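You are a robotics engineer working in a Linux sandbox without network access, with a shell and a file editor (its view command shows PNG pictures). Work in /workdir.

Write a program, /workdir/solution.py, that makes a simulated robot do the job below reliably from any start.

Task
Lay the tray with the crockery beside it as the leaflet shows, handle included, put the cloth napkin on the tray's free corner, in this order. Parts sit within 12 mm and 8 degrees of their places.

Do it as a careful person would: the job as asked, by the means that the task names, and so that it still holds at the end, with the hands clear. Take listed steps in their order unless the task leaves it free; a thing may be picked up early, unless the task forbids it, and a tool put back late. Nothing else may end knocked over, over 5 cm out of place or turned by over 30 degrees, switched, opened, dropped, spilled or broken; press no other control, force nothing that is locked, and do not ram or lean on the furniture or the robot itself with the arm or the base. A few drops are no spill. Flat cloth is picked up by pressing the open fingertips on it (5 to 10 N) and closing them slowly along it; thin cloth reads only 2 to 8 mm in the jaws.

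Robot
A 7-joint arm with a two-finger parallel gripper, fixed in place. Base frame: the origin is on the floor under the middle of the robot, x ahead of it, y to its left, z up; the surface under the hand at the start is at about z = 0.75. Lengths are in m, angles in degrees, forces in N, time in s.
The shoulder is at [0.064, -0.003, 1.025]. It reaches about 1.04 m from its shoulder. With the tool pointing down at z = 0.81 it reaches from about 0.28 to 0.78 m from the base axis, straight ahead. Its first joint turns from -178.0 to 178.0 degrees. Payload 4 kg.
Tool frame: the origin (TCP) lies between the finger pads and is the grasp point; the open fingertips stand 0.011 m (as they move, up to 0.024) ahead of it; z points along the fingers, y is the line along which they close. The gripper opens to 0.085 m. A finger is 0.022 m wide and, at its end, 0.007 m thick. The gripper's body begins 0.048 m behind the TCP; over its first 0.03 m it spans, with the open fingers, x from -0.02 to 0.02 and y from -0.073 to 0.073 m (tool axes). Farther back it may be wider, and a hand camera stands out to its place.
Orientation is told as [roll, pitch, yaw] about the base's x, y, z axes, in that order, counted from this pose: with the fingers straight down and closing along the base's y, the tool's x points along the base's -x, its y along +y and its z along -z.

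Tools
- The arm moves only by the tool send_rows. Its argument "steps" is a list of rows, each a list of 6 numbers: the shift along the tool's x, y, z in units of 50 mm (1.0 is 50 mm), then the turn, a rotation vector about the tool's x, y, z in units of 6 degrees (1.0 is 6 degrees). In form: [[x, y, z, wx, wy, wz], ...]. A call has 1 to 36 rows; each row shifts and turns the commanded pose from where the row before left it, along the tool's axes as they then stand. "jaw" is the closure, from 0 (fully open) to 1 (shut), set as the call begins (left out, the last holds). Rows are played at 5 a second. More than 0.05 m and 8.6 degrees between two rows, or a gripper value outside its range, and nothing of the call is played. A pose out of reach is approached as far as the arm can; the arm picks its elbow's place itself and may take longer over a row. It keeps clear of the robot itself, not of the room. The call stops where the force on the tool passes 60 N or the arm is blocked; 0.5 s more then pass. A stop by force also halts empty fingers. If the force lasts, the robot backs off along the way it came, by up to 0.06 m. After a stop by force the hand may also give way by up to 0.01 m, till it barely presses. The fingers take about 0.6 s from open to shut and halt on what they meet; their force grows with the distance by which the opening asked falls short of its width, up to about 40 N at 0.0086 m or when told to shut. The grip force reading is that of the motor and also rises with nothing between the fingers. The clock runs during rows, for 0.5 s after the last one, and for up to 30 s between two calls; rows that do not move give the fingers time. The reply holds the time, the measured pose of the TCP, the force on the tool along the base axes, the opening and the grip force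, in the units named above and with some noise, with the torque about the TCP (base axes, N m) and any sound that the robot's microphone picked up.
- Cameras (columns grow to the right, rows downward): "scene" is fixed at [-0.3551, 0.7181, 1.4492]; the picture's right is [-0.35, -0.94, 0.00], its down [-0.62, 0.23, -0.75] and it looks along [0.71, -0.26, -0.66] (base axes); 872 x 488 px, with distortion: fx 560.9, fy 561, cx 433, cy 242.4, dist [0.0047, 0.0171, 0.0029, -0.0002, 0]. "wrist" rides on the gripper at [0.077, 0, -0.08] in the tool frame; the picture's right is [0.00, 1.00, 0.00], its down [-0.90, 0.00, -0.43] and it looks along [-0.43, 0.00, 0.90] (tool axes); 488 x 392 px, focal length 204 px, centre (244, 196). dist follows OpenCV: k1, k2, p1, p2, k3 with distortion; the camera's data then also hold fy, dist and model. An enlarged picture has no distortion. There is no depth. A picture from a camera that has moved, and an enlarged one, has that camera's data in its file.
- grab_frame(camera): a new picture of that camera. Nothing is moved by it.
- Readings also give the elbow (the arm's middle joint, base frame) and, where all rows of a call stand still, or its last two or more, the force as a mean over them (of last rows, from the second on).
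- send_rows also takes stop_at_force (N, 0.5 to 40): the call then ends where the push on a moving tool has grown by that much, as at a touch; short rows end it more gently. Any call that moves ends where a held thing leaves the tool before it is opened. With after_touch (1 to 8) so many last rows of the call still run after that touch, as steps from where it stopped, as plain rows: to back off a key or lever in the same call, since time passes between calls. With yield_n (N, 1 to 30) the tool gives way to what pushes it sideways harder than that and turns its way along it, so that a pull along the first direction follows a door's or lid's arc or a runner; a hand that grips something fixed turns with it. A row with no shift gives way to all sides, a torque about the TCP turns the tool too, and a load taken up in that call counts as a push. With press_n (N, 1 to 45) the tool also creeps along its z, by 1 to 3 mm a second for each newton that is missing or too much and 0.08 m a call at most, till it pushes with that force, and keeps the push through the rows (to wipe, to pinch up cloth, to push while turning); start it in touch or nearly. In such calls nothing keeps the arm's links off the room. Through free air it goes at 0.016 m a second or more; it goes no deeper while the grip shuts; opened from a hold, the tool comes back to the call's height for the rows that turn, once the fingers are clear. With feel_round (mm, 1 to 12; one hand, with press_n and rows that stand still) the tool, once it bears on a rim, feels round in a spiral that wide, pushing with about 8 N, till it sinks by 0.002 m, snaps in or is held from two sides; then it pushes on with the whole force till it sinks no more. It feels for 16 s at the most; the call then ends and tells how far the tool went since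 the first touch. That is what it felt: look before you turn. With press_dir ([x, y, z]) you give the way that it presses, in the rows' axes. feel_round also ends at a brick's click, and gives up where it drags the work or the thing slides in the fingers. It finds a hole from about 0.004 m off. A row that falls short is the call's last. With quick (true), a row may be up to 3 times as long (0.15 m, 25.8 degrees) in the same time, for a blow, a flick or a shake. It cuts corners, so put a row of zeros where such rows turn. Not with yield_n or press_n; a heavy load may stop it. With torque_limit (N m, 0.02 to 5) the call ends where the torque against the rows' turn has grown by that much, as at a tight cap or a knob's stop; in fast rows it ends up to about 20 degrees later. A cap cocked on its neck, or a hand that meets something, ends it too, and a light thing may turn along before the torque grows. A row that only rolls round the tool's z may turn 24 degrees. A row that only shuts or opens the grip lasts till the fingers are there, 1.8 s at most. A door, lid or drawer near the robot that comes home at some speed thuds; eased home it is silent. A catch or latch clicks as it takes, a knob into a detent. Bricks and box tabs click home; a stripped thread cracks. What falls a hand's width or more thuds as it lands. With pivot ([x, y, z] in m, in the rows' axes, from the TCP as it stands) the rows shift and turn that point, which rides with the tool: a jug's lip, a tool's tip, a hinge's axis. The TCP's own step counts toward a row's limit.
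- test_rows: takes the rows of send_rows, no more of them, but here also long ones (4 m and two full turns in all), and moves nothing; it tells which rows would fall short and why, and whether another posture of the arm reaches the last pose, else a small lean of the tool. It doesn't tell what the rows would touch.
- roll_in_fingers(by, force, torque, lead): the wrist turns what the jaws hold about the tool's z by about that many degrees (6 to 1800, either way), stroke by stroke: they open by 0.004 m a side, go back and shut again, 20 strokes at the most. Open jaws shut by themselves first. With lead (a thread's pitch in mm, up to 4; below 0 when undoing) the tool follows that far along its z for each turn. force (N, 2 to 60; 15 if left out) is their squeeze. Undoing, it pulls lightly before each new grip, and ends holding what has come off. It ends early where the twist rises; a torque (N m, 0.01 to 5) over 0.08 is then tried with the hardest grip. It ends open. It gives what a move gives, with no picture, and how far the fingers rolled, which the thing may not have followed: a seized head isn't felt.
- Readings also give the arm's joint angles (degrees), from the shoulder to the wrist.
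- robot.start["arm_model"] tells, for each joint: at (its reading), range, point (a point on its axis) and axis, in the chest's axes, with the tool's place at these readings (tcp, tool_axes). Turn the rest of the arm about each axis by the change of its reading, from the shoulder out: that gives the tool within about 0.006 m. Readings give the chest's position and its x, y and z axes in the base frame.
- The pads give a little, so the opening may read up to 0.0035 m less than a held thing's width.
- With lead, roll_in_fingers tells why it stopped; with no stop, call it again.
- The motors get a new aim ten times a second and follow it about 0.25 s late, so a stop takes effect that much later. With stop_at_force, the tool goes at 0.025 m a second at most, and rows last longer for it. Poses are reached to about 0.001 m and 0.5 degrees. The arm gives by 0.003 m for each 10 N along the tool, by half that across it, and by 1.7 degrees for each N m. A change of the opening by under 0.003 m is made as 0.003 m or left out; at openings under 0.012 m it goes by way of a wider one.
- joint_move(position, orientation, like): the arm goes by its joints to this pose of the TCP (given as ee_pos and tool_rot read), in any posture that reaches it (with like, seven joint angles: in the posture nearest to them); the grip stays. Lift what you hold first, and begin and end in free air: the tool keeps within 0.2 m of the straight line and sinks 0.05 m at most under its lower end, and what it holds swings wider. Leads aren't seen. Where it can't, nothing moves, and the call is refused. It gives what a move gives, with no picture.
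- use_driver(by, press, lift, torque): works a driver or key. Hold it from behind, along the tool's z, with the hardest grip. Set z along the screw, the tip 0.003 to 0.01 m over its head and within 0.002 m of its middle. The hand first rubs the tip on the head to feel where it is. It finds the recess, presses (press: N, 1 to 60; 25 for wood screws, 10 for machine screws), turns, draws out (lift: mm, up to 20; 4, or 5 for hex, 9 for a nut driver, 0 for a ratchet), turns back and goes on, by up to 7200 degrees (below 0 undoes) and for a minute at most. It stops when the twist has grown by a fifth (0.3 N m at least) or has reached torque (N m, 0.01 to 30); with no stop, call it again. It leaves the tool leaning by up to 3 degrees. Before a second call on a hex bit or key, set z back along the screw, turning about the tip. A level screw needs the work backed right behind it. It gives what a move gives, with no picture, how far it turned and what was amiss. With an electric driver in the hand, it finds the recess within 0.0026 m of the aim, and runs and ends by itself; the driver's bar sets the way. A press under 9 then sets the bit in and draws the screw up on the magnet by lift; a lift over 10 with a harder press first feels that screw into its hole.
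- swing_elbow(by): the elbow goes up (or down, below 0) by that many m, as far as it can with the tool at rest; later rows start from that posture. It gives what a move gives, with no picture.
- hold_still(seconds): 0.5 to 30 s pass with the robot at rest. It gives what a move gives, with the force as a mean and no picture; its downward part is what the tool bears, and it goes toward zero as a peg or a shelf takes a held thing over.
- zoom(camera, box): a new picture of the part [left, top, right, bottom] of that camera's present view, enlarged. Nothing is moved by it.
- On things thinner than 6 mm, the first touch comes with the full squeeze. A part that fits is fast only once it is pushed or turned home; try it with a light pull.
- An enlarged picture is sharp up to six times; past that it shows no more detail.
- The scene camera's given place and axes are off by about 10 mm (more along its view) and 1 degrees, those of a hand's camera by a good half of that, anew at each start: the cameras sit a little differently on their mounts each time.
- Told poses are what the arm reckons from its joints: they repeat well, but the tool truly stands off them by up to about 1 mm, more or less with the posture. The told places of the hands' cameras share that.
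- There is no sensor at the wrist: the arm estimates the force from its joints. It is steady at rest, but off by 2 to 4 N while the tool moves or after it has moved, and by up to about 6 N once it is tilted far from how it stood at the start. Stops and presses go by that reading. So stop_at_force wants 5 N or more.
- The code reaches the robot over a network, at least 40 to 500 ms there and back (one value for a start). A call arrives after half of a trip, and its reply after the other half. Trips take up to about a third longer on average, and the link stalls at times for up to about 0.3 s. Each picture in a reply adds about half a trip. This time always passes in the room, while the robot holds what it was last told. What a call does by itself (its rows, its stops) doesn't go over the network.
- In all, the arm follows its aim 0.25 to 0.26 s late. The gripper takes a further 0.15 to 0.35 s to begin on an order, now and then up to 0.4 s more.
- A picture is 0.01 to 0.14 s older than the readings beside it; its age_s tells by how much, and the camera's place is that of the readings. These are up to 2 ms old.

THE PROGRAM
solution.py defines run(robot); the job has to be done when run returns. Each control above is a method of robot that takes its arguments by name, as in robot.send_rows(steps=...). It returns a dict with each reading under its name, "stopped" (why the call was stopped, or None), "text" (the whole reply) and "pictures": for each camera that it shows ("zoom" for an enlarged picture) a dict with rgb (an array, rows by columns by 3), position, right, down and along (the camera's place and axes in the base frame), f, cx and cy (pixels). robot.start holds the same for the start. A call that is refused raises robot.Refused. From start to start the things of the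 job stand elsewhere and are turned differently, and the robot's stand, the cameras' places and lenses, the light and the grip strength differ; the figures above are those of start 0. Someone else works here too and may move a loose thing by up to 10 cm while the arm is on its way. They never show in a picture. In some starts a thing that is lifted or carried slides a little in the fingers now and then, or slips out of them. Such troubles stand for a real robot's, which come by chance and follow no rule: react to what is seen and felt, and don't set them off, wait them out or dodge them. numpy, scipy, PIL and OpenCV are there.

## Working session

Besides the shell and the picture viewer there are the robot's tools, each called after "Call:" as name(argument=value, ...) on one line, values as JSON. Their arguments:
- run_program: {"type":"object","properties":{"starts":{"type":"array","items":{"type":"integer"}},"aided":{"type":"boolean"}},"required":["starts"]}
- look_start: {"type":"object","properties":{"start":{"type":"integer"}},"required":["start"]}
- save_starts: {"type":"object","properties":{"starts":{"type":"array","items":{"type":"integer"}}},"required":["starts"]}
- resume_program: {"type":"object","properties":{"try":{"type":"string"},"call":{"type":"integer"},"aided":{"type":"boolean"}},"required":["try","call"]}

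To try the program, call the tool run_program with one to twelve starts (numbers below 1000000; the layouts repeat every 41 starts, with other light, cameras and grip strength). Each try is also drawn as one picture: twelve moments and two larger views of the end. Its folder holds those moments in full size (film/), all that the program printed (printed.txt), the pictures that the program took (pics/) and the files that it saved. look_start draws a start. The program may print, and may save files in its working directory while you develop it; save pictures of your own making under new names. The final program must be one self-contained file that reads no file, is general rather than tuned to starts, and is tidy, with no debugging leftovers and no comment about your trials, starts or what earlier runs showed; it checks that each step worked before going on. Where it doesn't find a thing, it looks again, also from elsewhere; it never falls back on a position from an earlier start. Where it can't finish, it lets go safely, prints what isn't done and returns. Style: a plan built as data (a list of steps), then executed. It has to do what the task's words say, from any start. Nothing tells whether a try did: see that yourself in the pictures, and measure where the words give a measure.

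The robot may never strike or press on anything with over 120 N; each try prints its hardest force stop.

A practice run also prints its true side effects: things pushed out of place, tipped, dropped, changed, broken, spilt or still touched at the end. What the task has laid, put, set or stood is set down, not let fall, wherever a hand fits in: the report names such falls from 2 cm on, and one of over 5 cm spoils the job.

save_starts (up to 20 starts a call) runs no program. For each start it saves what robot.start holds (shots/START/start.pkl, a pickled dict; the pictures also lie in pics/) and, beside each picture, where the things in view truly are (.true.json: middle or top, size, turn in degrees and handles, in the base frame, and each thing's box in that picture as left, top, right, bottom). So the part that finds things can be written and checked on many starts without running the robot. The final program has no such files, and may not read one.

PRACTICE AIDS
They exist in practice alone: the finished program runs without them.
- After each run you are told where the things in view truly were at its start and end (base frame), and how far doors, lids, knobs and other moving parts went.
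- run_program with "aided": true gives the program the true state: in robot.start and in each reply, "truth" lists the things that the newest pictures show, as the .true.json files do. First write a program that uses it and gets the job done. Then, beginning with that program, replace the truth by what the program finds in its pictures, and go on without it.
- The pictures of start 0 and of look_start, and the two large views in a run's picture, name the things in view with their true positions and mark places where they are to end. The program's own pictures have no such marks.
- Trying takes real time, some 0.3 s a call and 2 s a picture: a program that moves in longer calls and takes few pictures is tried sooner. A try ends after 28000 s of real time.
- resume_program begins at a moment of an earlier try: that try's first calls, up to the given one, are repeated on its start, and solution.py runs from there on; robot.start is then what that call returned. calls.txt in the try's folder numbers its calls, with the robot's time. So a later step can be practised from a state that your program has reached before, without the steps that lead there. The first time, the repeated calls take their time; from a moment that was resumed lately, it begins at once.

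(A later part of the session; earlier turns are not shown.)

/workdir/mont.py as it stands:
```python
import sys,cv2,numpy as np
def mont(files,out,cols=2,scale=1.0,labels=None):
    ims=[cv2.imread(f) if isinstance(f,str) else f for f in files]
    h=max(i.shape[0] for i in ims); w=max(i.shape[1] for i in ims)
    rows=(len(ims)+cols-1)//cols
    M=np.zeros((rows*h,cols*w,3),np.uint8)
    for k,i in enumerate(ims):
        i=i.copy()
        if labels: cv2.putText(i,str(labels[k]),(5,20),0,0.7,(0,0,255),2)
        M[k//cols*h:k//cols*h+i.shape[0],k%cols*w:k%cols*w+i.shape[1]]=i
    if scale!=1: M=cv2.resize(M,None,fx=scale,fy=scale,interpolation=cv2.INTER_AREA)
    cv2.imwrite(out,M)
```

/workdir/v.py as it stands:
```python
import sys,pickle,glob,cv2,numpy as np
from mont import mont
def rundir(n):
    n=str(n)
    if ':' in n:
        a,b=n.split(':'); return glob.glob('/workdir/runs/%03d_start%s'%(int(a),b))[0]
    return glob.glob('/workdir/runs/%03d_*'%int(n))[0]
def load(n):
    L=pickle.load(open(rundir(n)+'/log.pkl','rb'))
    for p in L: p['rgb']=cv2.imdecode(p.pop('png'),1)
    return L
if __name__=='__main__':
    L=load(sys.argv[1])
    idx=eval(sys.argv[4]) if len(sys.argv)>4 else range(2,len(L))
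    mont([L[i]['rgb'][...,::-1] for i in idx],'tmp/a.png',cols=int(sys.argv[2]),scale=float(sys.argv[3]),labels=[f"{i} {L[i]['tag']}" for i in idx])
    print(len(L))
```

Call:
run_program(starts=[1040,1082,1124,1166,1208,1045,1087,1129,1171,1213,1050,1092], aided=true)

```text
start 1040: the program ran to its end; ended at 347 s after 234 calls; force stops 0; side effects: none; picture: runs/034_start1040/film.png
truly, at the start (base frame, m): saucer middle [0.716, 0.294, 0.761], turned -52.0 degrees; coffee cup middle [0.331, 0.56, 0.784], turned -128.0 degrees; steel creamer middle [0.203, 0.614, 0.777], turned -61.0 degrees; small sugar pot middle [0.592, 0.161, 0.778], turned -44.0 degrees; cloth napkin middle [0.473, 0.322, 0.752], its own corners [[0.395, 0.33, 0.751], [0.401, 0.316, 0.753], [0.403, 0.322, 0.753], [0.4, 0.325, 0.755]], 28% lying open; tray's free corner top [0.591, 0.402, 0.754], turned -44.0 degrees; wooden tray middle [0.556, 0.483, 0.757], turned -44.0 degrees
truly, at the end (base frame, m): saucer middle [0.517, 0.52, 0.765], turned -23.0 degrees; coffee cup middle [0.524, 0.507, 0.796], turned -65.0 degrees; steel creamer middle [0.645, 0.49, 0.781], turned -44.0 degrees; small sugar pot middle [0.685, 0.453, 0.782], turned -43.0 degrees; cloth napkin middle [0.589, 0.396, 0.758], its own corners [[0.511, 0.395, 0.756], [0.518, 0.386, 0.759], [0.521, 0.392, 0.758], [0.52, 0.397, 0.76]], 27% lying open; tray's free corner top [0.591, 0.402, 0.754], turned -44.0 degrees; wooden tray middle [0.556, 0.483, 0.757], turned -44.0 degrees
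The tray is laid and the napkin lies on its free corner.

start 1082: the program ran to its end; ended at 362 s after 258 calls; force stops 0; side effects: none; picture: runs/034_start1082/film.png
truly, at the start (base frame, m): saucer middle [0.597, 0.286, 0.761], turned -45.0 degrees; coffee cup middle [0.208, 0.685, 0.784], turned -90.0 degrees; steel creamer middle [0.078, 0.538, 0.777], turned -32.0 degrees; small sugar pot middle [0.43, 0.194, 0.778], turned -15.0 degrees; cloth napkin middle [0.332, 0.322, 0.752], its own corners [[0.253, 0.33, 0.751], [0.26, 0.316, 0.753], [0.262, 0.322, 0.753], [0.259, 0.325, 0.755]], 28% lying open; tray's free corner top [0.45, 0.401, 0.754], turned -44.0 degrees; wooden tray middle [0.414, 0.483, 0.757], turned -44.0 degrees
truly, at the end (base frame, m): saucer middle [0.376, 0.52, 0.765], turned -29.0 degrees; coffee cup middle [0.381, 0.507, 0.796], turned -67.0 degrees; steel creamer middle [0.505, 0.492, 0.781], turned -45.0 degrees; small sugar pot middle [0.543, 0.455, 0.782], turned -16.0 degrees; cloth napkin middle [0.453, 0.4, 0.758], its own corners [[0.376, 0.4, 0.756], [0.384, 0.393, 0.759], [0.385, 0.398, 0.759], [0.383, 0.4, 0.762]], 25% lying open; tray's free corner top [0.45, 0.402, 0.754], turned -44.0 degrees; wooden tray middle [0.414, 0.483, 0.757], turned -44.0 degrees
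The tray is laid and the napkin lies on its free corner.

start 1124: the program ran to its end; ended at 386 s after 340 calls; force stops 0; side effects: none; picture: runs/034_start1124/film.png
truly, at the start (base frame, m): saucer middle [0.537, 0.37, 0.761], turned -65.0 degrees; coffee cup middle [0.159, 0.805, 0.784], turned 27.0 degrees; steel creamer middle [0.007, 0.682, 0.777], turned -37.0 degrees; small sugar pot middle [0.42, 0.28, 0.778], turned -48.0 degrees; cloth napkin middle [0.296, 0.428, 0.752], its own corners [[0.218, 0.436, 0.751], [0.224, 0.422, 0.753], [0.226, 0.428, 0.753], [0.224, 0.431, 0.755]], 28% lying open; tray's free corner top [0.414, 0.508, 0.754], turned -44.0 degrees
truly, at the end (base frame, m): saucer middle [0.337, 0.631, 0.765], turned -63.0 degrees; coffee cup middle [0.342, 0.617, 0.796], turned -65.0 degrees; steel creamer middle [0.465, 0.604, 0.781], turned -44.0 degrees; small sugar pot middle [0.503, 0.565, 0.782], turned -48.0 degrees; cloth napkin middle [0.412, 0.512, 0.757], its own corners [[0.333, 0.515, 0.756], [0.341, 0.505, 0.758], [0.343, 0.51, 0.758], [0.342, 0.514, 0.76]], 27% lying open; tray's free corner top [0.41, 0.513, 0.754], turned -44.0 degrees; wooden tray middle [0.375, 0.594, 0.757], turned -44.0 degrees
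The tray is laid and the napkin lies on its free corner.

start 1166: the program ran to its end; ended at 307 s after 228 calls; force stops 0; side effects: none; picture: runs/034_start1166/film.png
truly, at the start (base frame, m): saucer middle [0.613, 0.314, 0.761], turned -48.0 degrees; coffee cup middle [0.283, 0.671, 0.784], turned -110.0 degrees; steel creamer middle [0.116, 0.611, 0.777], turned -67.0 degrees; small sugar pot middle [0.468, 0.196, 0.778], turned -44.0 degrees; cloth napkin middle [0.367, 0.358, 0.752], its own corners [[0.289, 0.366, 0.751], [0.295, 0.351, 0.753], [0.297, 0.357, 0.753], [0.294, 0.361, 0.755]], 28% lying open; tray's free corner top [0.485, 0.437, 0.754], turned -44.0 degrees
truly, at the end (base frame, m): saucer middle [0.411, 0.556, 0.765], turned -33.0 degrees; coffee cup middle [0.418, 0.543, 0.796], turned -66.0 degrees; steel creamer middle [0.538, 0.526, 0.781], turned -45.0 degrees; small sugar pot middle [0.578, 0.489, 0.782], turned -44.0 degrees; cloth napkin middle [0.483, 0.433, 0.758], its own corners [[0.404, 0.434, 0.756], [0.412, 0.423, 0.758], [0.414, 0.429, 0.758], [0.414, 0.435, 0.76]], 27% lying open; tray's free corner top [0.485, 0.437, 0.754], turned -44.0 degrees; wooden tray middle [0.45, 0.519, 0.757], turned -44.0 degrees
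The tray is laid and the napkin lies on its free corner.

start 1208: the program ran to its end; ended at 345 s after 246 calls; force stops 0; side effects: none; picture: runs/034_start1208/film.png
truly, at the start (base frame, m): saucer middle [0.559, 0.418, 0.761], turned -47.0 degrees; coffee cup middle [0.158, 0.789, 0.784], turned 80.0 degrees; steel creamer middle [0.061, 0.704, 0.777], turned -31.0 degrees; small sugar pot middle [0.439, 0.288, 0.778], turned -26.0 degrees; cloth napkin middle [0.296, 0.428, 0.752], its own corners [[0.218, 0.436, 0.751], [0.224, 0.422, 0.753], [0.226, 0.428, 0.753], [0.224, 0.431, 0.755]], 28% lying open; tray's free corner top [0.414, 0.508, 0.754], turned -44.0 degrees; wooden tray middle [0.379, 0.589, 0.757], turned -44.0 degrees
truly, at the end (base frame, m): saucer middle [0.341, 0.628, 0.765], turned -47.0 degrees; coffee cup middle [0.348, 0.614, 0.796], turned -62.0 degrees; steel creamer middle [0.471, 0.602, 0.781], turned -45.0 degrees; small sugar pot middle [0.507, 0.563, 0.782], turned -26.0 degrees; cloth napkin middle [0.417, 0.509, 0.761], its own corners [[0.342, 0.507, 0.756], [0.352, 0.501, 0.759], [0.353, 0.508, 0.758], [0.353, 0.512, 0.759]], 24% lying open; tray's free corner top [0.414, 0.508, 0.754], turned -44.0 degrees; wooden tray middle [0.379, 0.589, 0.757], turned -44.0 degrees
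The tray is laid and the napkin lies on its free corner.

start 1045: the program ran to its end; ended at 301 s after 234 calls; force stops 0; side effects: none; picture: runs/034_start1045/film.png
truly, at the start (base frame, m): saucer middle [0.594, 0.239, 0.761], turned -64.0 degrees; coffee cup middle [0.288, 0.613, 0.784], turned -154.0 degrees; steel creamer middle [0.092, 0.542, 0.777], turned -38.0 degrees; small sugar pot middle [0.493, 0.104, 0.778], turned -75.0 degrees; cloth napkin middle [0.367, 0.287, 0.752], its own corners [[0.289, 0.295, 0.751], [0.295, 0.281, 0.753], [0.297, 0.286, 0.753], [0.294, 0.29, 0.755]], 28% lying open; tray's free corner top [0.485, 0.366, 0.754], turned -44.0 degrees
truly, at the end (base frame, m): saucer middle [0.409, 0.487, 0.765], turned -50.0 degrees; coffee cup middle [0.415, 0.474, 0.796], turned -66.0 degrees; steel creamer middle [0.54, 0.459, 0.781], turned -44.0 degrees; small sugar pot middle [0.579, 0.42, 0.782], turned -75.0 degrees; cloth napkin middle [0.484, 0.364, 0.758], its own corners [[0.406, 0.362, 0.755], [0.417, 0.357, 0.77], [0.418, 0.363, 0.768], [0.415, 0.365, 0.771]], 26% lying open; tray's free corner top [0.485, 0.366, 0.754], turned -44.0 degrees; wooden tray middle [0.45, 0.448, 0.757], turned -44.0 degrees; leaflet middle [0.591, 0.64, 0.883], turned -46.0 degrees
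The tray is laid and the napkin lies on its free corner.

start 1087: the program ran to its end; ended at 292 s after 256 calls; force stops 0; side effects: none; picture: runs/034_start1087/film.png
truly, at the start (base frame, m): saucer middle [0.631, 0.271, 0.761], turned -54.0 degrees; coffee cup middle [0.302, 0.662, 0.784], turned -103.0 degrees; steel creamer middle [0.147, 0.575, 0.777], turned -47.0 degrees; small sugar pot middle [0.538, 0.165, 0.778], turned -68.0 degrees; cloth napkin middle [0.402, 0.322, 0.752], its own corners [[0.324, 0.33, 0.751], [0.331, 0.316, 0.753], [0.332, 0.322, 0.753], [0.33, 0.325, 0.755]], 28% lying open; tray's free corner top [0.52, 0.402, 0.754], turned -44.0 degrees; wooden tray middle [0.485, 0.483, 0.757], turned -44.0 degrees
truly, at the end (base frame, m): saucer middle [0.447, 0.521, 0.765], turned -39.0 degrees; coffee cup middle [0.454, 0.509, 0.796], turned -64.0 degrees; steel creamer middle [0.576, 0.492, 0.781], turned -44.0 degrees; small sugar pot middle [0.615, 0.453, 0.782], turned -68.0 degrees; cloth napkin middle [0.522, 0.401, 0.764], its own corners [[0.453, 0.411, 0.755], [0.462, 0.403, 0.757], [0.464, 0.411, 0.757], [0.463, 0.413, 0.758]], 21% lying open; tray's free corner top [0.52, 0.402, 0.754], turned -44.0 degrees; wooden tray middle [0.485, 0.483, 0.757], turned -44.0 degrees
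The tray is laid and the napkin lies on its free corner.

start 1129: the program ran to its end; ended at 376 s after 315 calls; force stops 0; side effects: none; picture: runs/034_start1129/film.png
truly, at the start (base frame, m): saucer middle [0.733, -0.168, 0.761], turned -84.0 degrees; coffee cup middle [0.726, 0.374, 0.784], turned 83.0 degrees; steel creamer middle [0.568, 0.433, 0.777], turned -122.0 degrees; small sugar pot middle [0.554, -0.146, 0.778], turned -107.0 degrees; cloth napkin middle [0.562, 0.043, 0.752], its own corners [[0.513, 0.104, 0.751], [0.507, 0.09, 0.753], [0.512, 0.092, 0.753], [0.513, 0.097, 0.755]], 28% lying open; tray's free corner top [0.702, 0.016, 0.754], turned -89.0 degrees
truly, at the end (base frame, m): saucer middle [0.734, 0.152, 0.765], turned -70.0 degrees; coffee cup middle [0.728, 0.138, 0.796], turned -111.0 degrees; steel creamer middle [0.803, 0.041, 0.781], turned -89.0 degrees; small sugar pot middle [0.804, -0.013, 0.782], turned -107.0 degrees; cloth napkin middle [0.704, 0.015, 0.758], its own corners [[0.651, 0.072, 0.755], [0.646, 0.06, 0.758], [0.652, 0.063, 0.759], [0.658, 0.068, 0.76]], 27% lying open; tray's free corner top [0.702, 0.016, 0.754], turned -89.0 degrees; wooden tray middle [0.735, 0.098, 0.757], turned -89.0 degrees
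The tray is laid and the napkin lies on its free corner.

start 1171: the program ran to its end; ended at 329 s after 254 calls; force stops 0; side effects: none; picture: runs/034_start1171/film.png
truly, at the start (base frame, m): saucer middle [0.549, 0.322, 0.761], turned -36.0 degrees; coffee cup middle [0.184, 0.763, 0.784], turned 96.0 degrees; steel creamer middle [0.063, 0.646, 0.777], turned -61.0 degrees; small sugar pot middle [0.433, 0.235, 0.778], turned -30.0 degrees; cloth napkin middle [0.332, 0.393, 0.752], its own corners [[0.253, 0.401, 0.751], [0.26, 0.387, 0.753], [0.261, 0.392, 0.753], [0.259, 0.396, 0.755]], 28% lying open; tray's free corner top [0.449, 0.472, 0.754], turned -44.0 degrees
truly, at the end (base frame, m): saucer middle [0.375, 0.593, 0.765], turned -36.0 degrees; coffee cup middle [0.383, 0.578, 0.796], turned -61.0 degrees; steel creamer middle [0.504, 0.563, 0.781], turned -44.0 degrees; small sugar pot middle [0.54, 0.525, 0.782], turned -30.0 degrees; cloth napkin middle [0.451, 0.471, 0.758], its own corners [[0.372, 0.475, 0.755], [0.38, 0.463, 0.757], [0.382, 0.469, 0.758], [0.381, 0.474, 0.76]], 27% lying open; tray's free corner top [0.449, 0.472, 0.754], turned -44.0 degrees; wooden tray middle [0.414, 0.554, 0.757], turned -44.0 degrees
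The tray is laid and the napkin lies on its free corner.

start 1213: the program ran to its end; ended at 309 s after 270 calls; force stops 0; side effects: none; picture: runs/034_start1213/film.png
truly, at the start (base frame, m): saucer middle [0.575, 0.353, 0.761], turned -45.0 degrees; coffee cup middle [0.189, 0.712, 0.784], turned 43.0 degrees; steel creamer middle [0.093, 0.642, 0.777], turned -37.0 degrees; small sugar pot middle [0.467, 0.229, 0.778], turned -77.0 degrees; cloth napkin middle [0.332, 0.393, 0.752], its own corners [[0.253, 0.401, 0.751], [0.26, 0.387, 0.753], [0.261, 0.392, 0.753], [0.259, 0.396, 0.755]], 28% lying open; tray's free corner top [0.449, 0.472, 0.754], turned -44.0 degrees
truly, at the end (base frame, m): saucer middle [0.375, 0.592, 0.765], turned -29.0 degrees; coffee cup middle [0.381, 0.577, 0.796], turned -64.0 degrees; steel creamer middle [0.504, 0.563, 0.781], turned -46.0 degrees; small sugar pot middle [0.543, 0.527, 0.782], turned -77.0 degrees; cloth napkin middle [0.447, 0.467, 0.758], its own corners [[0.376, 0.46, 0.755], [0.377, 0.456, 0.756], [0.378, 0.463, 0.756], [0.376, 0.468, 0.757]], 26% lying open; tray's free corner top [0.449, 0.472, 0.754], turned -44.0 degrees; wooden tray middle [0.414, 0.554, 0.757], turned -44.0 degrees
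The tray is laid and the napkin lies on its free corner.

start 1050: the program ran to its end; ended at 313 s after 252 calls; force stops 0; side effects: none; picture: runs/034_start1050/film.png
truly, at the start (base frame, m): saucer middle [0.616, 0.257, 0.761], turned -64.0 degrees; coffee cup middle [0.262, 0.651, 0.784], turned 75.0 degrees; steel creamer middle [0.149, 0.558, 0.777], turned -14.0 degrees; small sugar pot middle [0.5, 0.148, 0.778], turned -60.0 degrees; cloth napkin middle [0.367, 0.287, 0.752], its own corners [[0.289, 0.295, 0.751], [0.295, 0.281, 0.753], [0.297, 0.286, 0.753], [0.294, 0.29, 0.755]], 28% lying open; tray's free corner top [0.485, 0.366, 0.754], turned -44.0 degrees; wooden tray middle [0.45, 0.448, 0.757], turned -44.0 degrees
truly, at the end (base frame, m): saucer middle [0.41, 0.487, 0.765], turned -49.0 degrees; coffee cup middle [0.416, 0.473, 0.796], turned -63.0 degrees; steel creamer middle [0.539, 0.459, 0.781], turned -44.0 degrees; small sugar pot middle [0.578, 0.42, 0.782], turned -60.0 degrees; cloth napkin middle [0.489, 0.368, 0.758], its own corners [[0.411, 0.368, 0.755], [0.421, 0.362, 0.768], [0.423, 0.37, 0.765], [0.423, 0.379, 0.764]], 26% lying open; tray's free corner top [0.485, 0.366, 0.754], turned -44.0 degrees; wooden tray middle [0.45, 0.448, 0.757], turned -44.0 degrees
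The tray is laid and the napkin lies on its free corner.

start 1092: the program ran to its end; ended at 318 s after 272 calls; force stops 0; side effects: none; picture: runs/034_start1092/film.png
truly, at the start (base frame, m): saucer middle [0.531, 0.384, 0.761], turned -19.0 degrees; coffee cup middle [0.147, 0.717, 0.784], turned -138.0 degrees; steel creamer middle [0.021, 0.639, 0.777], turned -52.0 degrees; small sugar pot middle [0.401, 0.227, 0.778], turned -30.0 degrees; cloth napkin middle [0.261, 0.393, 0.752], its own corners [[0.183, 0.401, 0.751], [0.189, 0.387, 0.753], [0.191, 0.392, 0.753], [0.188, 0.396, 0.755]], 28% lying open; tray's free corner top [0.379, 0.472, 0.754], turned -44.0 degrees
truly, at the end (base frame, m): saucer middle [0.303, 0.594, 0.765], turned -19.0 degrees; coffee cup middle [0.309, 0.58, 0.796], turned -65.0 degrees; steel creamer middle [0.433, 0.564, 0.781], turned -44.0 degrees; small sugar pot middle [0.471, 0.526, 0.782], turned -33.0 degrees; cloth napkin middle [0.38, 0.471, 0.757], its own corners [[0.302, 0.476, 0.756], [0.309, 0.463, 0.758], [0.311, 0.466, 0.758], [0.308, 0.47, 0.76]], 28% lying open; tray's free corner top [0.379, 0.472, 0.754], turned -44.0 degrees; wooden tray middle [0.343, 0.554, 0.757], turned -44.0 degrees
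The tray is laid and the napkin lies on its free corner.
```

```bash
cd /workdir && grep -H VERDICT runs/034_*/trace.txt | cut -c6-; grep -c "CARRY" runs/034_*/trace.txt | tr '\n' ' '; grep -H -E "STOP|CARRY \('[a-z ]+', False|DROOPS \(np.True" runs/034_*/trace.txt | cut -c6-220
```

```text
034_start1040/trace.txt:VERDICT sau 3.8 cup 4.3/-1 cre 3.5/0 sug 3.4 nap 6.3 0.27
034_start1045/trace.txt:VERDICT sau 1.1 cup 0.9/-2 cre 1.8/0 sug 2.2 nap 2.2 0.26
034_start1050/trace.txt:VERDICT sau 1.6 cup 2.3/1 cre 0.9/0 sug 1.3 nap 4.5 0.26
034_start1082/trace.txt:VERDICT sau 4.5 cup 3.7/-3 cre 3.1/-1 sug 2.2 nap 3.6 0.25
034_start1087/trace.txt:VERDICT sau 3.8 cup 4.0/0 cre 3.1/0 sug 4.1 nap 2.2 0.21
034_start1092/trace.txt:VERDICT sau 1.2 cup 1.4/-1 cre 1.8/0 sug 1.3 nap 1.4 0.28
034_start1124/trace.txt:VERDICT sau 4.5 cup 4.5/-1 cre 1.8/0 sug 2.1 nap 2.2 0.27
034_start1129/trace.txt:VERDICT sau 3.5 cup 4.1/-2 cre 2.7/0 sug 2.5 nap 2.2 0.27
034_start1166/trace.txt:VERDICT sau 3.8 cup 4.4/-2 cre 3.4/-1 sug 3.0 nap 4.5 0.27
034_start1171/trace.txt:VERDICT sau 2.5 cup 4.7/3 cre 2.3/0 sug 2.0 nap 2.2 0.27
034_start1208/trace.txt:VERDICT sau 3.4 cup 4.1/2 cre 4.5/-1 sug 1.6 nap 3.2 0.24
034_start1213/trace.txt:VERDICT sau 3.0 cup 4.5/0 cre 2.3/-2 sug 2.0 nap 5.4 0.26
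runs/034_start1040/trace.txt:5 runs/034_start1045/trace.txt:5 runs/034_start1050/trace.txt:5 runs/034_start1082/trace.txt:6 runs/034_start1087/trace.txt:5 runs/034_start1092/trace.txt:7 runs/034_start1124/trace.txt:8 runs/034_start1129/trace.txt:8 runs/034_start1166/trace.txt:5 runs/034_start1171/trace.txt:5 runs/034_start1208/trace.txt:5 runs/034_start1213/trace.txt:6 034_start1040/trace.txt:72 set_down cup t=119 n=10 [0.4729, 0.4982, 0.8321] F [-1.0, 1.4, -0.9] w 0.0066 g 21.6 q [41, 54, -24, 65, 27, 58, 47] STOP stopped in row 10: the force on the tool changed by as much  
034_start1040/trace.txt:166 set_down sugar pot t=240 n=7 [0.6808, 0.4537, 0.796] F [-1.2, 0.1, 1.0] w 0.046 g 22.1 q [45, 69, 11, 37, 4, 60, -73] STOP stopped in row 7: the force on the tool changed by as much a 
034_start1040/trace.txt:194 pick napkin t=280 n=7 [0.4738, 0.3231, 0.7675] F [-1.8, 1.3, 2.6] w 0.0757 g 0.5 q [44, 48, 10, 89, -11, 43, -75] STOP stopped in row 7: the force on the tool changed by as much a 
034_start1040/trace.txt:206 set_down napkin t=309 n=20 [0.5955, 0.3988, 0.7823] F [-1.3, 1.7, 1.7] w 0.0039 g 21.8 q [40, 63, 11, 49, -10, 67, -75] STOP stopped in row 20: the force on the tool changed by as much  
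034_start1045/trace.txt:194 pick napkin t=243 n=7 [0.3678, 0.2881, 0.7679] F [-0.9, 1.2, 1.3] w 0.0757 g 0.8 q [41, 39, -1, 111, 1, 29, -90] STOP stopped in row 7: the force on the tool changed by as much a 
034_start1045/trace.txt:206 set_down napkin t=269 n=20 [0.4887, 0.3688, 0.7865] F [-0.7, 0.8, 0.4] w 0.0036 g 37.9 q [40, 49, 0, 79, 0, 50, -84] STOP stopped in row 19: the force on the tool changed by as much  
034_start1050/trace.txt:72 set_down cup t=105 n=10 [0.3876, 0.5298, 0.8325] F [0.7, -1.1, -1.2] w 0.0068 g 31.4 q [57, 58, -9, 53, 15, 75, -42] STOP stopped in row 10: the force on the tool changed by as much  
034_start1050/trace.txt:122 set_down creamer t=155 n=7 [0.5383, 0.457, 0.7909] F [0.3, -0.2, -0.2] w 0.042 g 32.0 q [35, 63, -21, 50, 20, 68, 21] STOP stopped in row 7: the force on the tool changed by as much a 
034_start1050/trace.txt:198 pick napkin t=240 n=7 [0.366, 0.2871, 0.7677] F [1.1, 0.1, 1.8] w 0.0757 g 0.7 q [46, 39, 5, 111, -8, 29, -81] STOP stopped in row 7: the force on the tool changed by as much a 
034_start1050/trace.txt:210 set_down napkin t=264 n=20 [0.4876, 0.3658, 0.7858] F [0.6, 0.2, 0.4] w 0.004 g 10.9 q [44, 49, 7, 80, -7, 50, -78] STOP stopped in row 19: the force on the tool changed by as much  
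034_start1050/trace.txt:227 approach napkin t=289 n=7 [0.4777, 0.357, 0.7792] F [-0.9, 0.4, 1.1] w 0.0404 g 1.1 q [24, 53, -30, 82, 31, 52, 77] STOP stopped in row 7: the force on the tool changed by as much a 
034_start1082/trace.txt:88 set_down cup t=135 n=10 [0.3479, 0.4795, 0.8331] F [1.4, 0.4, -2.3] w 0.0058 g 33.0 q [34, 49, -43, 88, 43, 51, 54] STOP stopped in row 10: the force on the tool changed by as much  
034_start1082/trace.txt:138 set_down creamer t=193 n=7 [0.5035, 0.4923, 0.7923] F [1.1, -0.6, 1.4] w 0.0416 g 33.7 q [42, 63, -15, 49, 14, 68, -37] STOP stopped in row 7: the force on the tool changed by as much a 
034_start1082/trace.txt:156 carry sugar pot t=222 n=2 [0.4264, 0.1943, 0.8151] F [1.4, -0.5, -2.1] w 0.0346 g 0.2 q [31, 30, -1, 118, 19, 26, -65] STOP stopped in row 2: the held thing left the tool; the commande 
034_start1082/trace.txt:157 carry sugar pot t=222 n=3 [0.4263, 0.1941, 0.8149] F [1.4, -0.4, -2.0] w 0.0346 g 0.0 q [31, 30, -1, 118, 19, 26, -65] STOP stopped in row 1: the held thing left the tool; the commande 
034_start1082/trace.txt:CARRY ('sugar pot', False, 'turn 0', 'lift 0.026')
034_start1082/trace.txt:190 set_down sugar pot t=265 n=7 [0.5409, 0.4556, 0.7939] F [0.8, 0.3, 0.6] w 0.0451 g 32.3 q [47, 58, 0, 59, 11, 58, -67] STOP stopped in row 7: the force on the tool changed by as much a 
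034_start1082/trace.txt:218 pick napkin t=302 n=7 [0.3313, 0.3217, 0.7672] F [0.3, -0.7, 1.9] w 0.0755 g 1.0 q [50, 39, 0, 111, -1, 30, -94] STOP stopped in row 7: the force on the tool changed by as much a 
034_start1082/trace.txt:230 set_down napkin t=329 n=20 [0.4525, 0.4029, 0.7855] F [0.7, 0.6, 0.2] w 0.0035 g 33.8 q [47, 49, 2, 80, -2, 50, -88] STOP stopped in row 19: the force on the tool changed by as much  
034_start1087/trace.txt:86 set_down cup t=110 n=10 [0.4107, 0.4871, 0.8323] F [2.3, 2.4, -1.4] w 0.0068 g 20.3 q [23, 53, -41, 82, 22, 43, 67] STOP stopped in row 10: the force on the tool changed by as much  
034_start1087/trace.txt:202 pick napkin t=224 n=7 [0.4014, 0.3223, 0.7673] F [-0.1, 1.3, 3.9] w 0.0755 g 1.3 q [46, 42, 4, 101, -5, 35, -84] STOP stopped in row 7: the force on the tool changed by as much a 
034_start1087/trace.txt:214 set_down napkin t=245 n=20 [0.5236, 0.4012, 0.7877] F [-0.3, 4.2, 1.7] w 0.0041 g 20.0 q [43, 55, 5, 67, -5, 57, -80] STOP stopped in row 18: the force on the tool changed by as much  
034_start1087/trace.txt:231 approach napkin t=268 n=7 [0.5145, 0.3861, 0.7797] F [-2.7, 0.6, 2.6] w 0.0405 g 0.3 q [26, 58, -30, 70, 30, 59, 75] STOP stopped in row 7: the force on the tool changed by as much a 
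034_start1092/trace.txt:72 set_down cup t=101 n=10 [0.35, 0.5774, 0.8319] F [-1.6, -1.1, -1.9] w 0.0066 g 26.8 q [50, 60, -24, 51, 14, 72, 2] STOP stopped in row 10: the force on the tool changed by as much  
034_start1092/trace.txt:122 set_down creamer t=148 n=7 [0.4333, 0.564, 0.7931] F [-0.6, -0.4, 0.8] w 0.0409 g 27.0 q [51, 65, -15, 45, 15, 71, -24] STOP stopped in row 7: the force on the tool changed by as much a 
034_start1092/trace.txt:152 set_down creamer t=177 n=7 [0.4313, 0.5632, 0.7934] F [-0.5, -2.4, 0.7] w 0.0416 g 26.7 q [55, 57, -8, 61, 15, 53, -42] STOP stopped in row 7: the force on the tool changed by as much a 
034_start1092/trace.txt:174 carry sugar pot t=203 n=3 [0.4165, 0.3026, 0.8155] F [-0.9, -3.9, -0.7] w 0.0343 g 0.4 q [47, 35, 1, 106, 14, 34, -72] STOP stopped in row 3: the held thing left the tool; the commande 
034_start1092/trace.txt:CARRY ('sugar pot', False, 'turn 0', 'lift 0.026')
034_start1092/trace.txt:232 pick napkin t=266 n=7 [0.2616, 0.3946, 0.7674] F [-0.2, -1.3, 1.7] w 0.0752 g 0.9 q [67, 40, 6, 106, -7, 32, -102] STOP stopped in row 7: the force on the tool changed by as much a 
034_start1092/trace.txt:244 set_down napkin t=291 n=20 [0.3826, 0.4729, 0.7812] F [-1.1, -1.6, 0.3] w 0.0073 g 11.1 q [59, 51, 7, 78, -7, 51, -94] STOP stopped in row 20: the force on the tool changed by as much  
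034_start1124/trace.txt:90 set_down cup t=116 n=10 [0.303, 0.6679, 0.8337] F [0.0, 1.1, -1.1] w 0.0065 g 21.7 q [77, 59, 0, 51, 19, 60, -45] STOP stopped in row 10: the force on the tool changed by as much  
034_start1124/trace.txt:117 set_down cup t=142 n=10 [0.2867, 0.635, 0.8321] F [-0.2, 1.1, -1.1] w 0.0061 g 22.0 q [69, 61, -12, 47, 19, 72, 4] STOP stopped in row 10: the force on the tool changed by as much  
034_start1124/trace.txt:140 set_down creamer t=171 n=14 [0.0053, 0.6809, 0.8151] F [0.4, 0.4, 0.2] w 0.0395 g 18.7 q [97, 59, -2, 54, 11, 61, -58] STOP stopped in row 9: the force on the tool changed by as much a 
034_start1124/trace.txt:141 set_down creamer t=172 n=8 [0.0053, 0.681, 0.8149] F [0.5, 0.2, -0.3] w 0.0395 g 19.0 q [97, 58, -2, 54, 11, 61, -58] STOP stopped in row 4: the force on the tool changed by as much a 
034_start1124/trace.txt:CARRY ('creamer', False, 'turn -8', 'lift 0.026')
034_start1124/trace.txt:222 set_down creamer t=250 n=7 [0.4623, 0.603, 0.7945] F [-0.2, -0.8, 0.7] w 0.0414 g 21.9 q [53, 64, -8, 47, 10, 59, -12] STOP stopped in row 7: the force on the tool changed by as much a 
034_start1124/trace.txt:286 pick napkin t=319 n=7 [0.2965, 0.4292, 0.7674] F [-1.2, 0.9, 1.7] w 0.0756 g 0.6 q [69, 45, 13, 97, -14, 39, -94] STOP stopped in row 7: the force on the tool changed by as much a 
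034_start1124/trace.txt:298 set_down napkin t=343 n=20 [0.4131, 0.5132, 0.787] F [-0.1, 0.1, 2.4] w 0.0034 g 21.7 q [61, 56, 14, 64, -13, 60, -91] STOP stopped in row 19: the force on the tool changed by as much  
034_start1124/trace.txt:315 approach napkin t=366 n=7 [0.4068, 0.5048, 0.779] F [-0.9, 1.9, 0.6] w 0.0407 g 0.1 q [44, 58, -23, 66, 23, 59, 64] STOP stopped in row 7: the force on the tool changed by as much a 
034_start1129/trace.txt:101 set_down cup t=133 n=10 [0.6835, 0.1549, 0.8316] F [1.0, 0.4, -0.7] w 0.0065 g 43.5 q [7, 52, -15, 67, 18, 54, 60] STOP stopped in row 10: the force on the tool changed by as much  
034_start1129/trace.txt:126 set_down creamer t=165 n=14 [0.5707, 0.3958, 0.8161] F [1.1, 0.1, 0.5] w 0.0391 g 43.6 q [47, 55, 12, 62, 0, 59, -68] STOP stopped in row 9: the force on the tool changed by as much a 
034_start1129/trace.txt:127 set_down creamer t=166 n=8 [0.5712, 0.3961, 0.816] F [1.5, 1.1, 0.5] w 0.0391 g 43.2 q [47, 55, 12, 61, 0, 59, -68] STOP stopped in row 4: the force on the tool changed by as much a 
034_start1129/trace.txt:CARRY ('creamer', False, 'turn 32', 'lift 0.026')
034_start1129/trace.txt:147 set_down creamer t=195 n=14 [0.5691, 0.3959, 0.8164] F [-0.1, 0.7, 0.4] w 0.0395 g 36.2 q [49, 57, 17, 57, -5, 65, -82] STOP stopped in row 8: the force on the tool changed by as much a 
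034_start1129/trace.txt:148 set_down creamer t=196 n=8 [0.5695, 0.3963, 0.8164] F [0.1, -1.0, 0.3] w 0.0395 g 36.8 q [49, 57, 17, 57, -5, 65, -82] STOP stopped in row 3: the force on the tool changed by as much a 
034_start1129/trace.txt:CARRY ('creamer', False, 'turn 36', 'lift 0.026')
034_start1129/trace.txt:197 set_down creamer t=241 n=7 [0.8012, 0.0409, 0.7935] F [0.2, 0.3, 0.7] w 0.0416 g 43.1 q [3, 67, 0, 39, 1, 63, -6] STOP stopped in row 7: the force on the tool changed by as much a 
034_start1129/trace.txt:261 pick napkin t=308 n=7 [0.5621, 0.0426, 0.7677] F [0.2, 0.0, 0.3] w 0.0752 g 0.8 q [17, 47, 21, 94, -23, 42, -77] STOP stopped in row 7: the force on the tool changed by as much a 
034_start1129/trace.txt:273 set_down napkin t=329 n=20 [0.703, 0.0128, 0.7814] F [1.2, 1.6, 0.4] w 0.0036 g 44.1 q [9, 60, 22, 58, -21, 64, -78] STOP stopped in row 20: the force on the tool changed by as much  
034_start1129/trace.txt:290 approach napkin t=353 n=7 [0.6925, 0.0133, 0.7785] F [1.6, 1.5, 1.7] w 0.0405 g 0.6 q [-5, 60, -16, 60, 16, 61, 83] STOP stopped in row 7: the force on the tool changed by as much a 
034_start1166/trace.txt:72 set_down cup t=107 n=10 [0.3956, 0.5092, 0.8327] F [-1.1, 0.2, -0.6] w 0.0068 g 35.5 q [36, 53, -38, 75, 35, 54, 80] STOP stopped in row 10: the force on the tool changed by as much  
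034_start1166/trace.txt:188 pick napkin t=248 n=7 [0.3671, 0.3581, 0.7675] F [0.2, 0.8, 0.9] w 0.0756 g 0.4 q [54, 43, 7, 101, -7, 36, -88] STOP stopped in row 7: the force on the tool changed by as much a 
034_start1166/trace.txt:200 set_down napkin t=274 n=20 [0.488, 0.4361, 0.783] F [1.0, 0.6, 2.8] w 0.0036 g 36.2 q [49, 55, 8, 67, -7, 57, -84] STOP stopped in row 20: the force on the tool changed by as much  
034_start1171/trace.txt:78 set_down cup t=118 n=10 [0.3527, 0.6344, 0.8324] F [0.3, -4.1, 0.0] w 0.0067 g 22.3 q [69, 65, -3, 37, 16, 76, -49] STOP stopped in row 10: the force on the tool changed by as much  
034_start1171/trace.txt:136 set_down creamer t=184 n=7 [0.5014, 0.5612, 0.7928] F [0.0, -1.7, 3.1] w 0.0407 g 21.7 q [51, 62, -6, 50, 10, 57, -25] STOP stopped in row 7: the force on the tool changed by as much a 
034_start1171/trace.txt:200 pick napkin t=258 n=7 [0.3318, 0.3935, 0.7675] F [0.4, -1.6, 1.6] w 0.0756 g 0.6 q [62, 43, 10, 99, -11, 37, -91] STOP stopped in row 7: the force on the tool changed by as much a 
034_start1171/trace.txt:212 set_down napkin t=280 n=20 [0.4523, 0.4719, 0.7811] F [-1.3, -1.1, 0.6] w 0.0036 g 21.6 q [55, 56, 11, 67, -11, 57, -86] STOP stopped in row 20: the force on the tool changed by as much  
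034_start1208/trace.txt:164 set_down sugar pot t=226 n=7 [0.5053, 0.5621, 0.792] F [0.0, 0.3, 2.3] w 0.0464 g 29.7 q [57, 64, 15, 46, -14, 62, -90] STOP stopped in row 7: the force on the tool changed by as much a 
034_start1208/trace.txt:192 pick napkin t=264 n=7 [0.2955, 0.4277, 0.7675] F [-0.1, 1.0, 4.6] w 0.0757 g 0.4 q [70, 44, 14, 97, -16, 39, -93] STOP stopped in row 7: the force on the tool changed by as much a 
034_start1208/trace.txt:204 set_down napkin t=291 n=20 [0.418, 0.5097, 0.7876] F [0.0, -0.1, 3.4] w 0.0036 g 29.9 q [61, 56, 15, 64, -14, 60, -89] STOP stopped in row 18: the force on the tool changed by as much  
034_start1208/trace.txt:221 approach napkin t=318 n=7 [0.4051, 0.4964, 0.7796] F [-0.9, 0.5, 3.6] w 0.04 g 0.1 q [44, 57, -22, 68, 21, 58, 65] STOP stopped in row 7: the force on the tool changed by as much a 
034_start1213/trace.txt:102 set_down cup t=129 n=10 [0.3281, 0.6064, 0.8328] F [0.2, 0.2, -3.3] w 0.0068 g 37.9 q [66, 60, -10, 48, 18, 72, -6] STOP stopped in row 10: the force on the tool changed by as much  
034_start1213/trace.txt:166 set_down creamer t=190 n=6 [0.5004, 0.5615, 0.7928] F [1.6, -1.1, 0.1] w 0.0415 g 37.9 q [53, 63, -1, 48, 7, 60, -35] STOP stopped in row 6: the force on the tool changed by as much a 
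034_start1213/trace.txt:202 set_down sugar pot t=226 n=7 [0.5398, 0.5241, 0.7948] F [1.2, -1.6, -0.2] w 0.0453 g 35.9 q [54, 63, 17, 48, -15, 62, -101] STOP stopped in row 7: the force on the tool changed by as much
034_start1213/trace.txt:230 pick napkin t=257 n=7 [0.3314, 0.3926, 0.7677] F [-1.3, 1.7, 2.6] w 0.0753 g 0.7 q [64, 43, 13, 100, -15, 37, -88] STOP stopped in row 7: the force on the tool changed by as much a 
034_start1213/trace.txt:242 set_down napkin t=281 n=20 [0.452, 0.4722, 0.7816] F [-0.6, -1.0, 2.0] w 0.0047 g 4.2 q [56, 56, 14, 66, -14, 58, -85] STOP stopped in row 20: the force on the tool changed by as much  
```

```bash
cd /workdir && python3 - <<'EOF'
from v import *
ims=[];lab=[]
for s in (1040,1045,1050,1082,1087,1092,1124,1129,1166,1171,1208,1213):
    L=load('34:%d'%s); p=[q for q in L if q['zoom']][-1]
    ims.append(cv2.resize(p['rgb'][...,::-1],(380,380))); lab.append('%d %s'%(s,p['truth']['napkin']['lies_open']))
mont(ims,'tmp/a.png',cols=4,scale=1,labels=lab)
EOF
```

```text
(no output)
```

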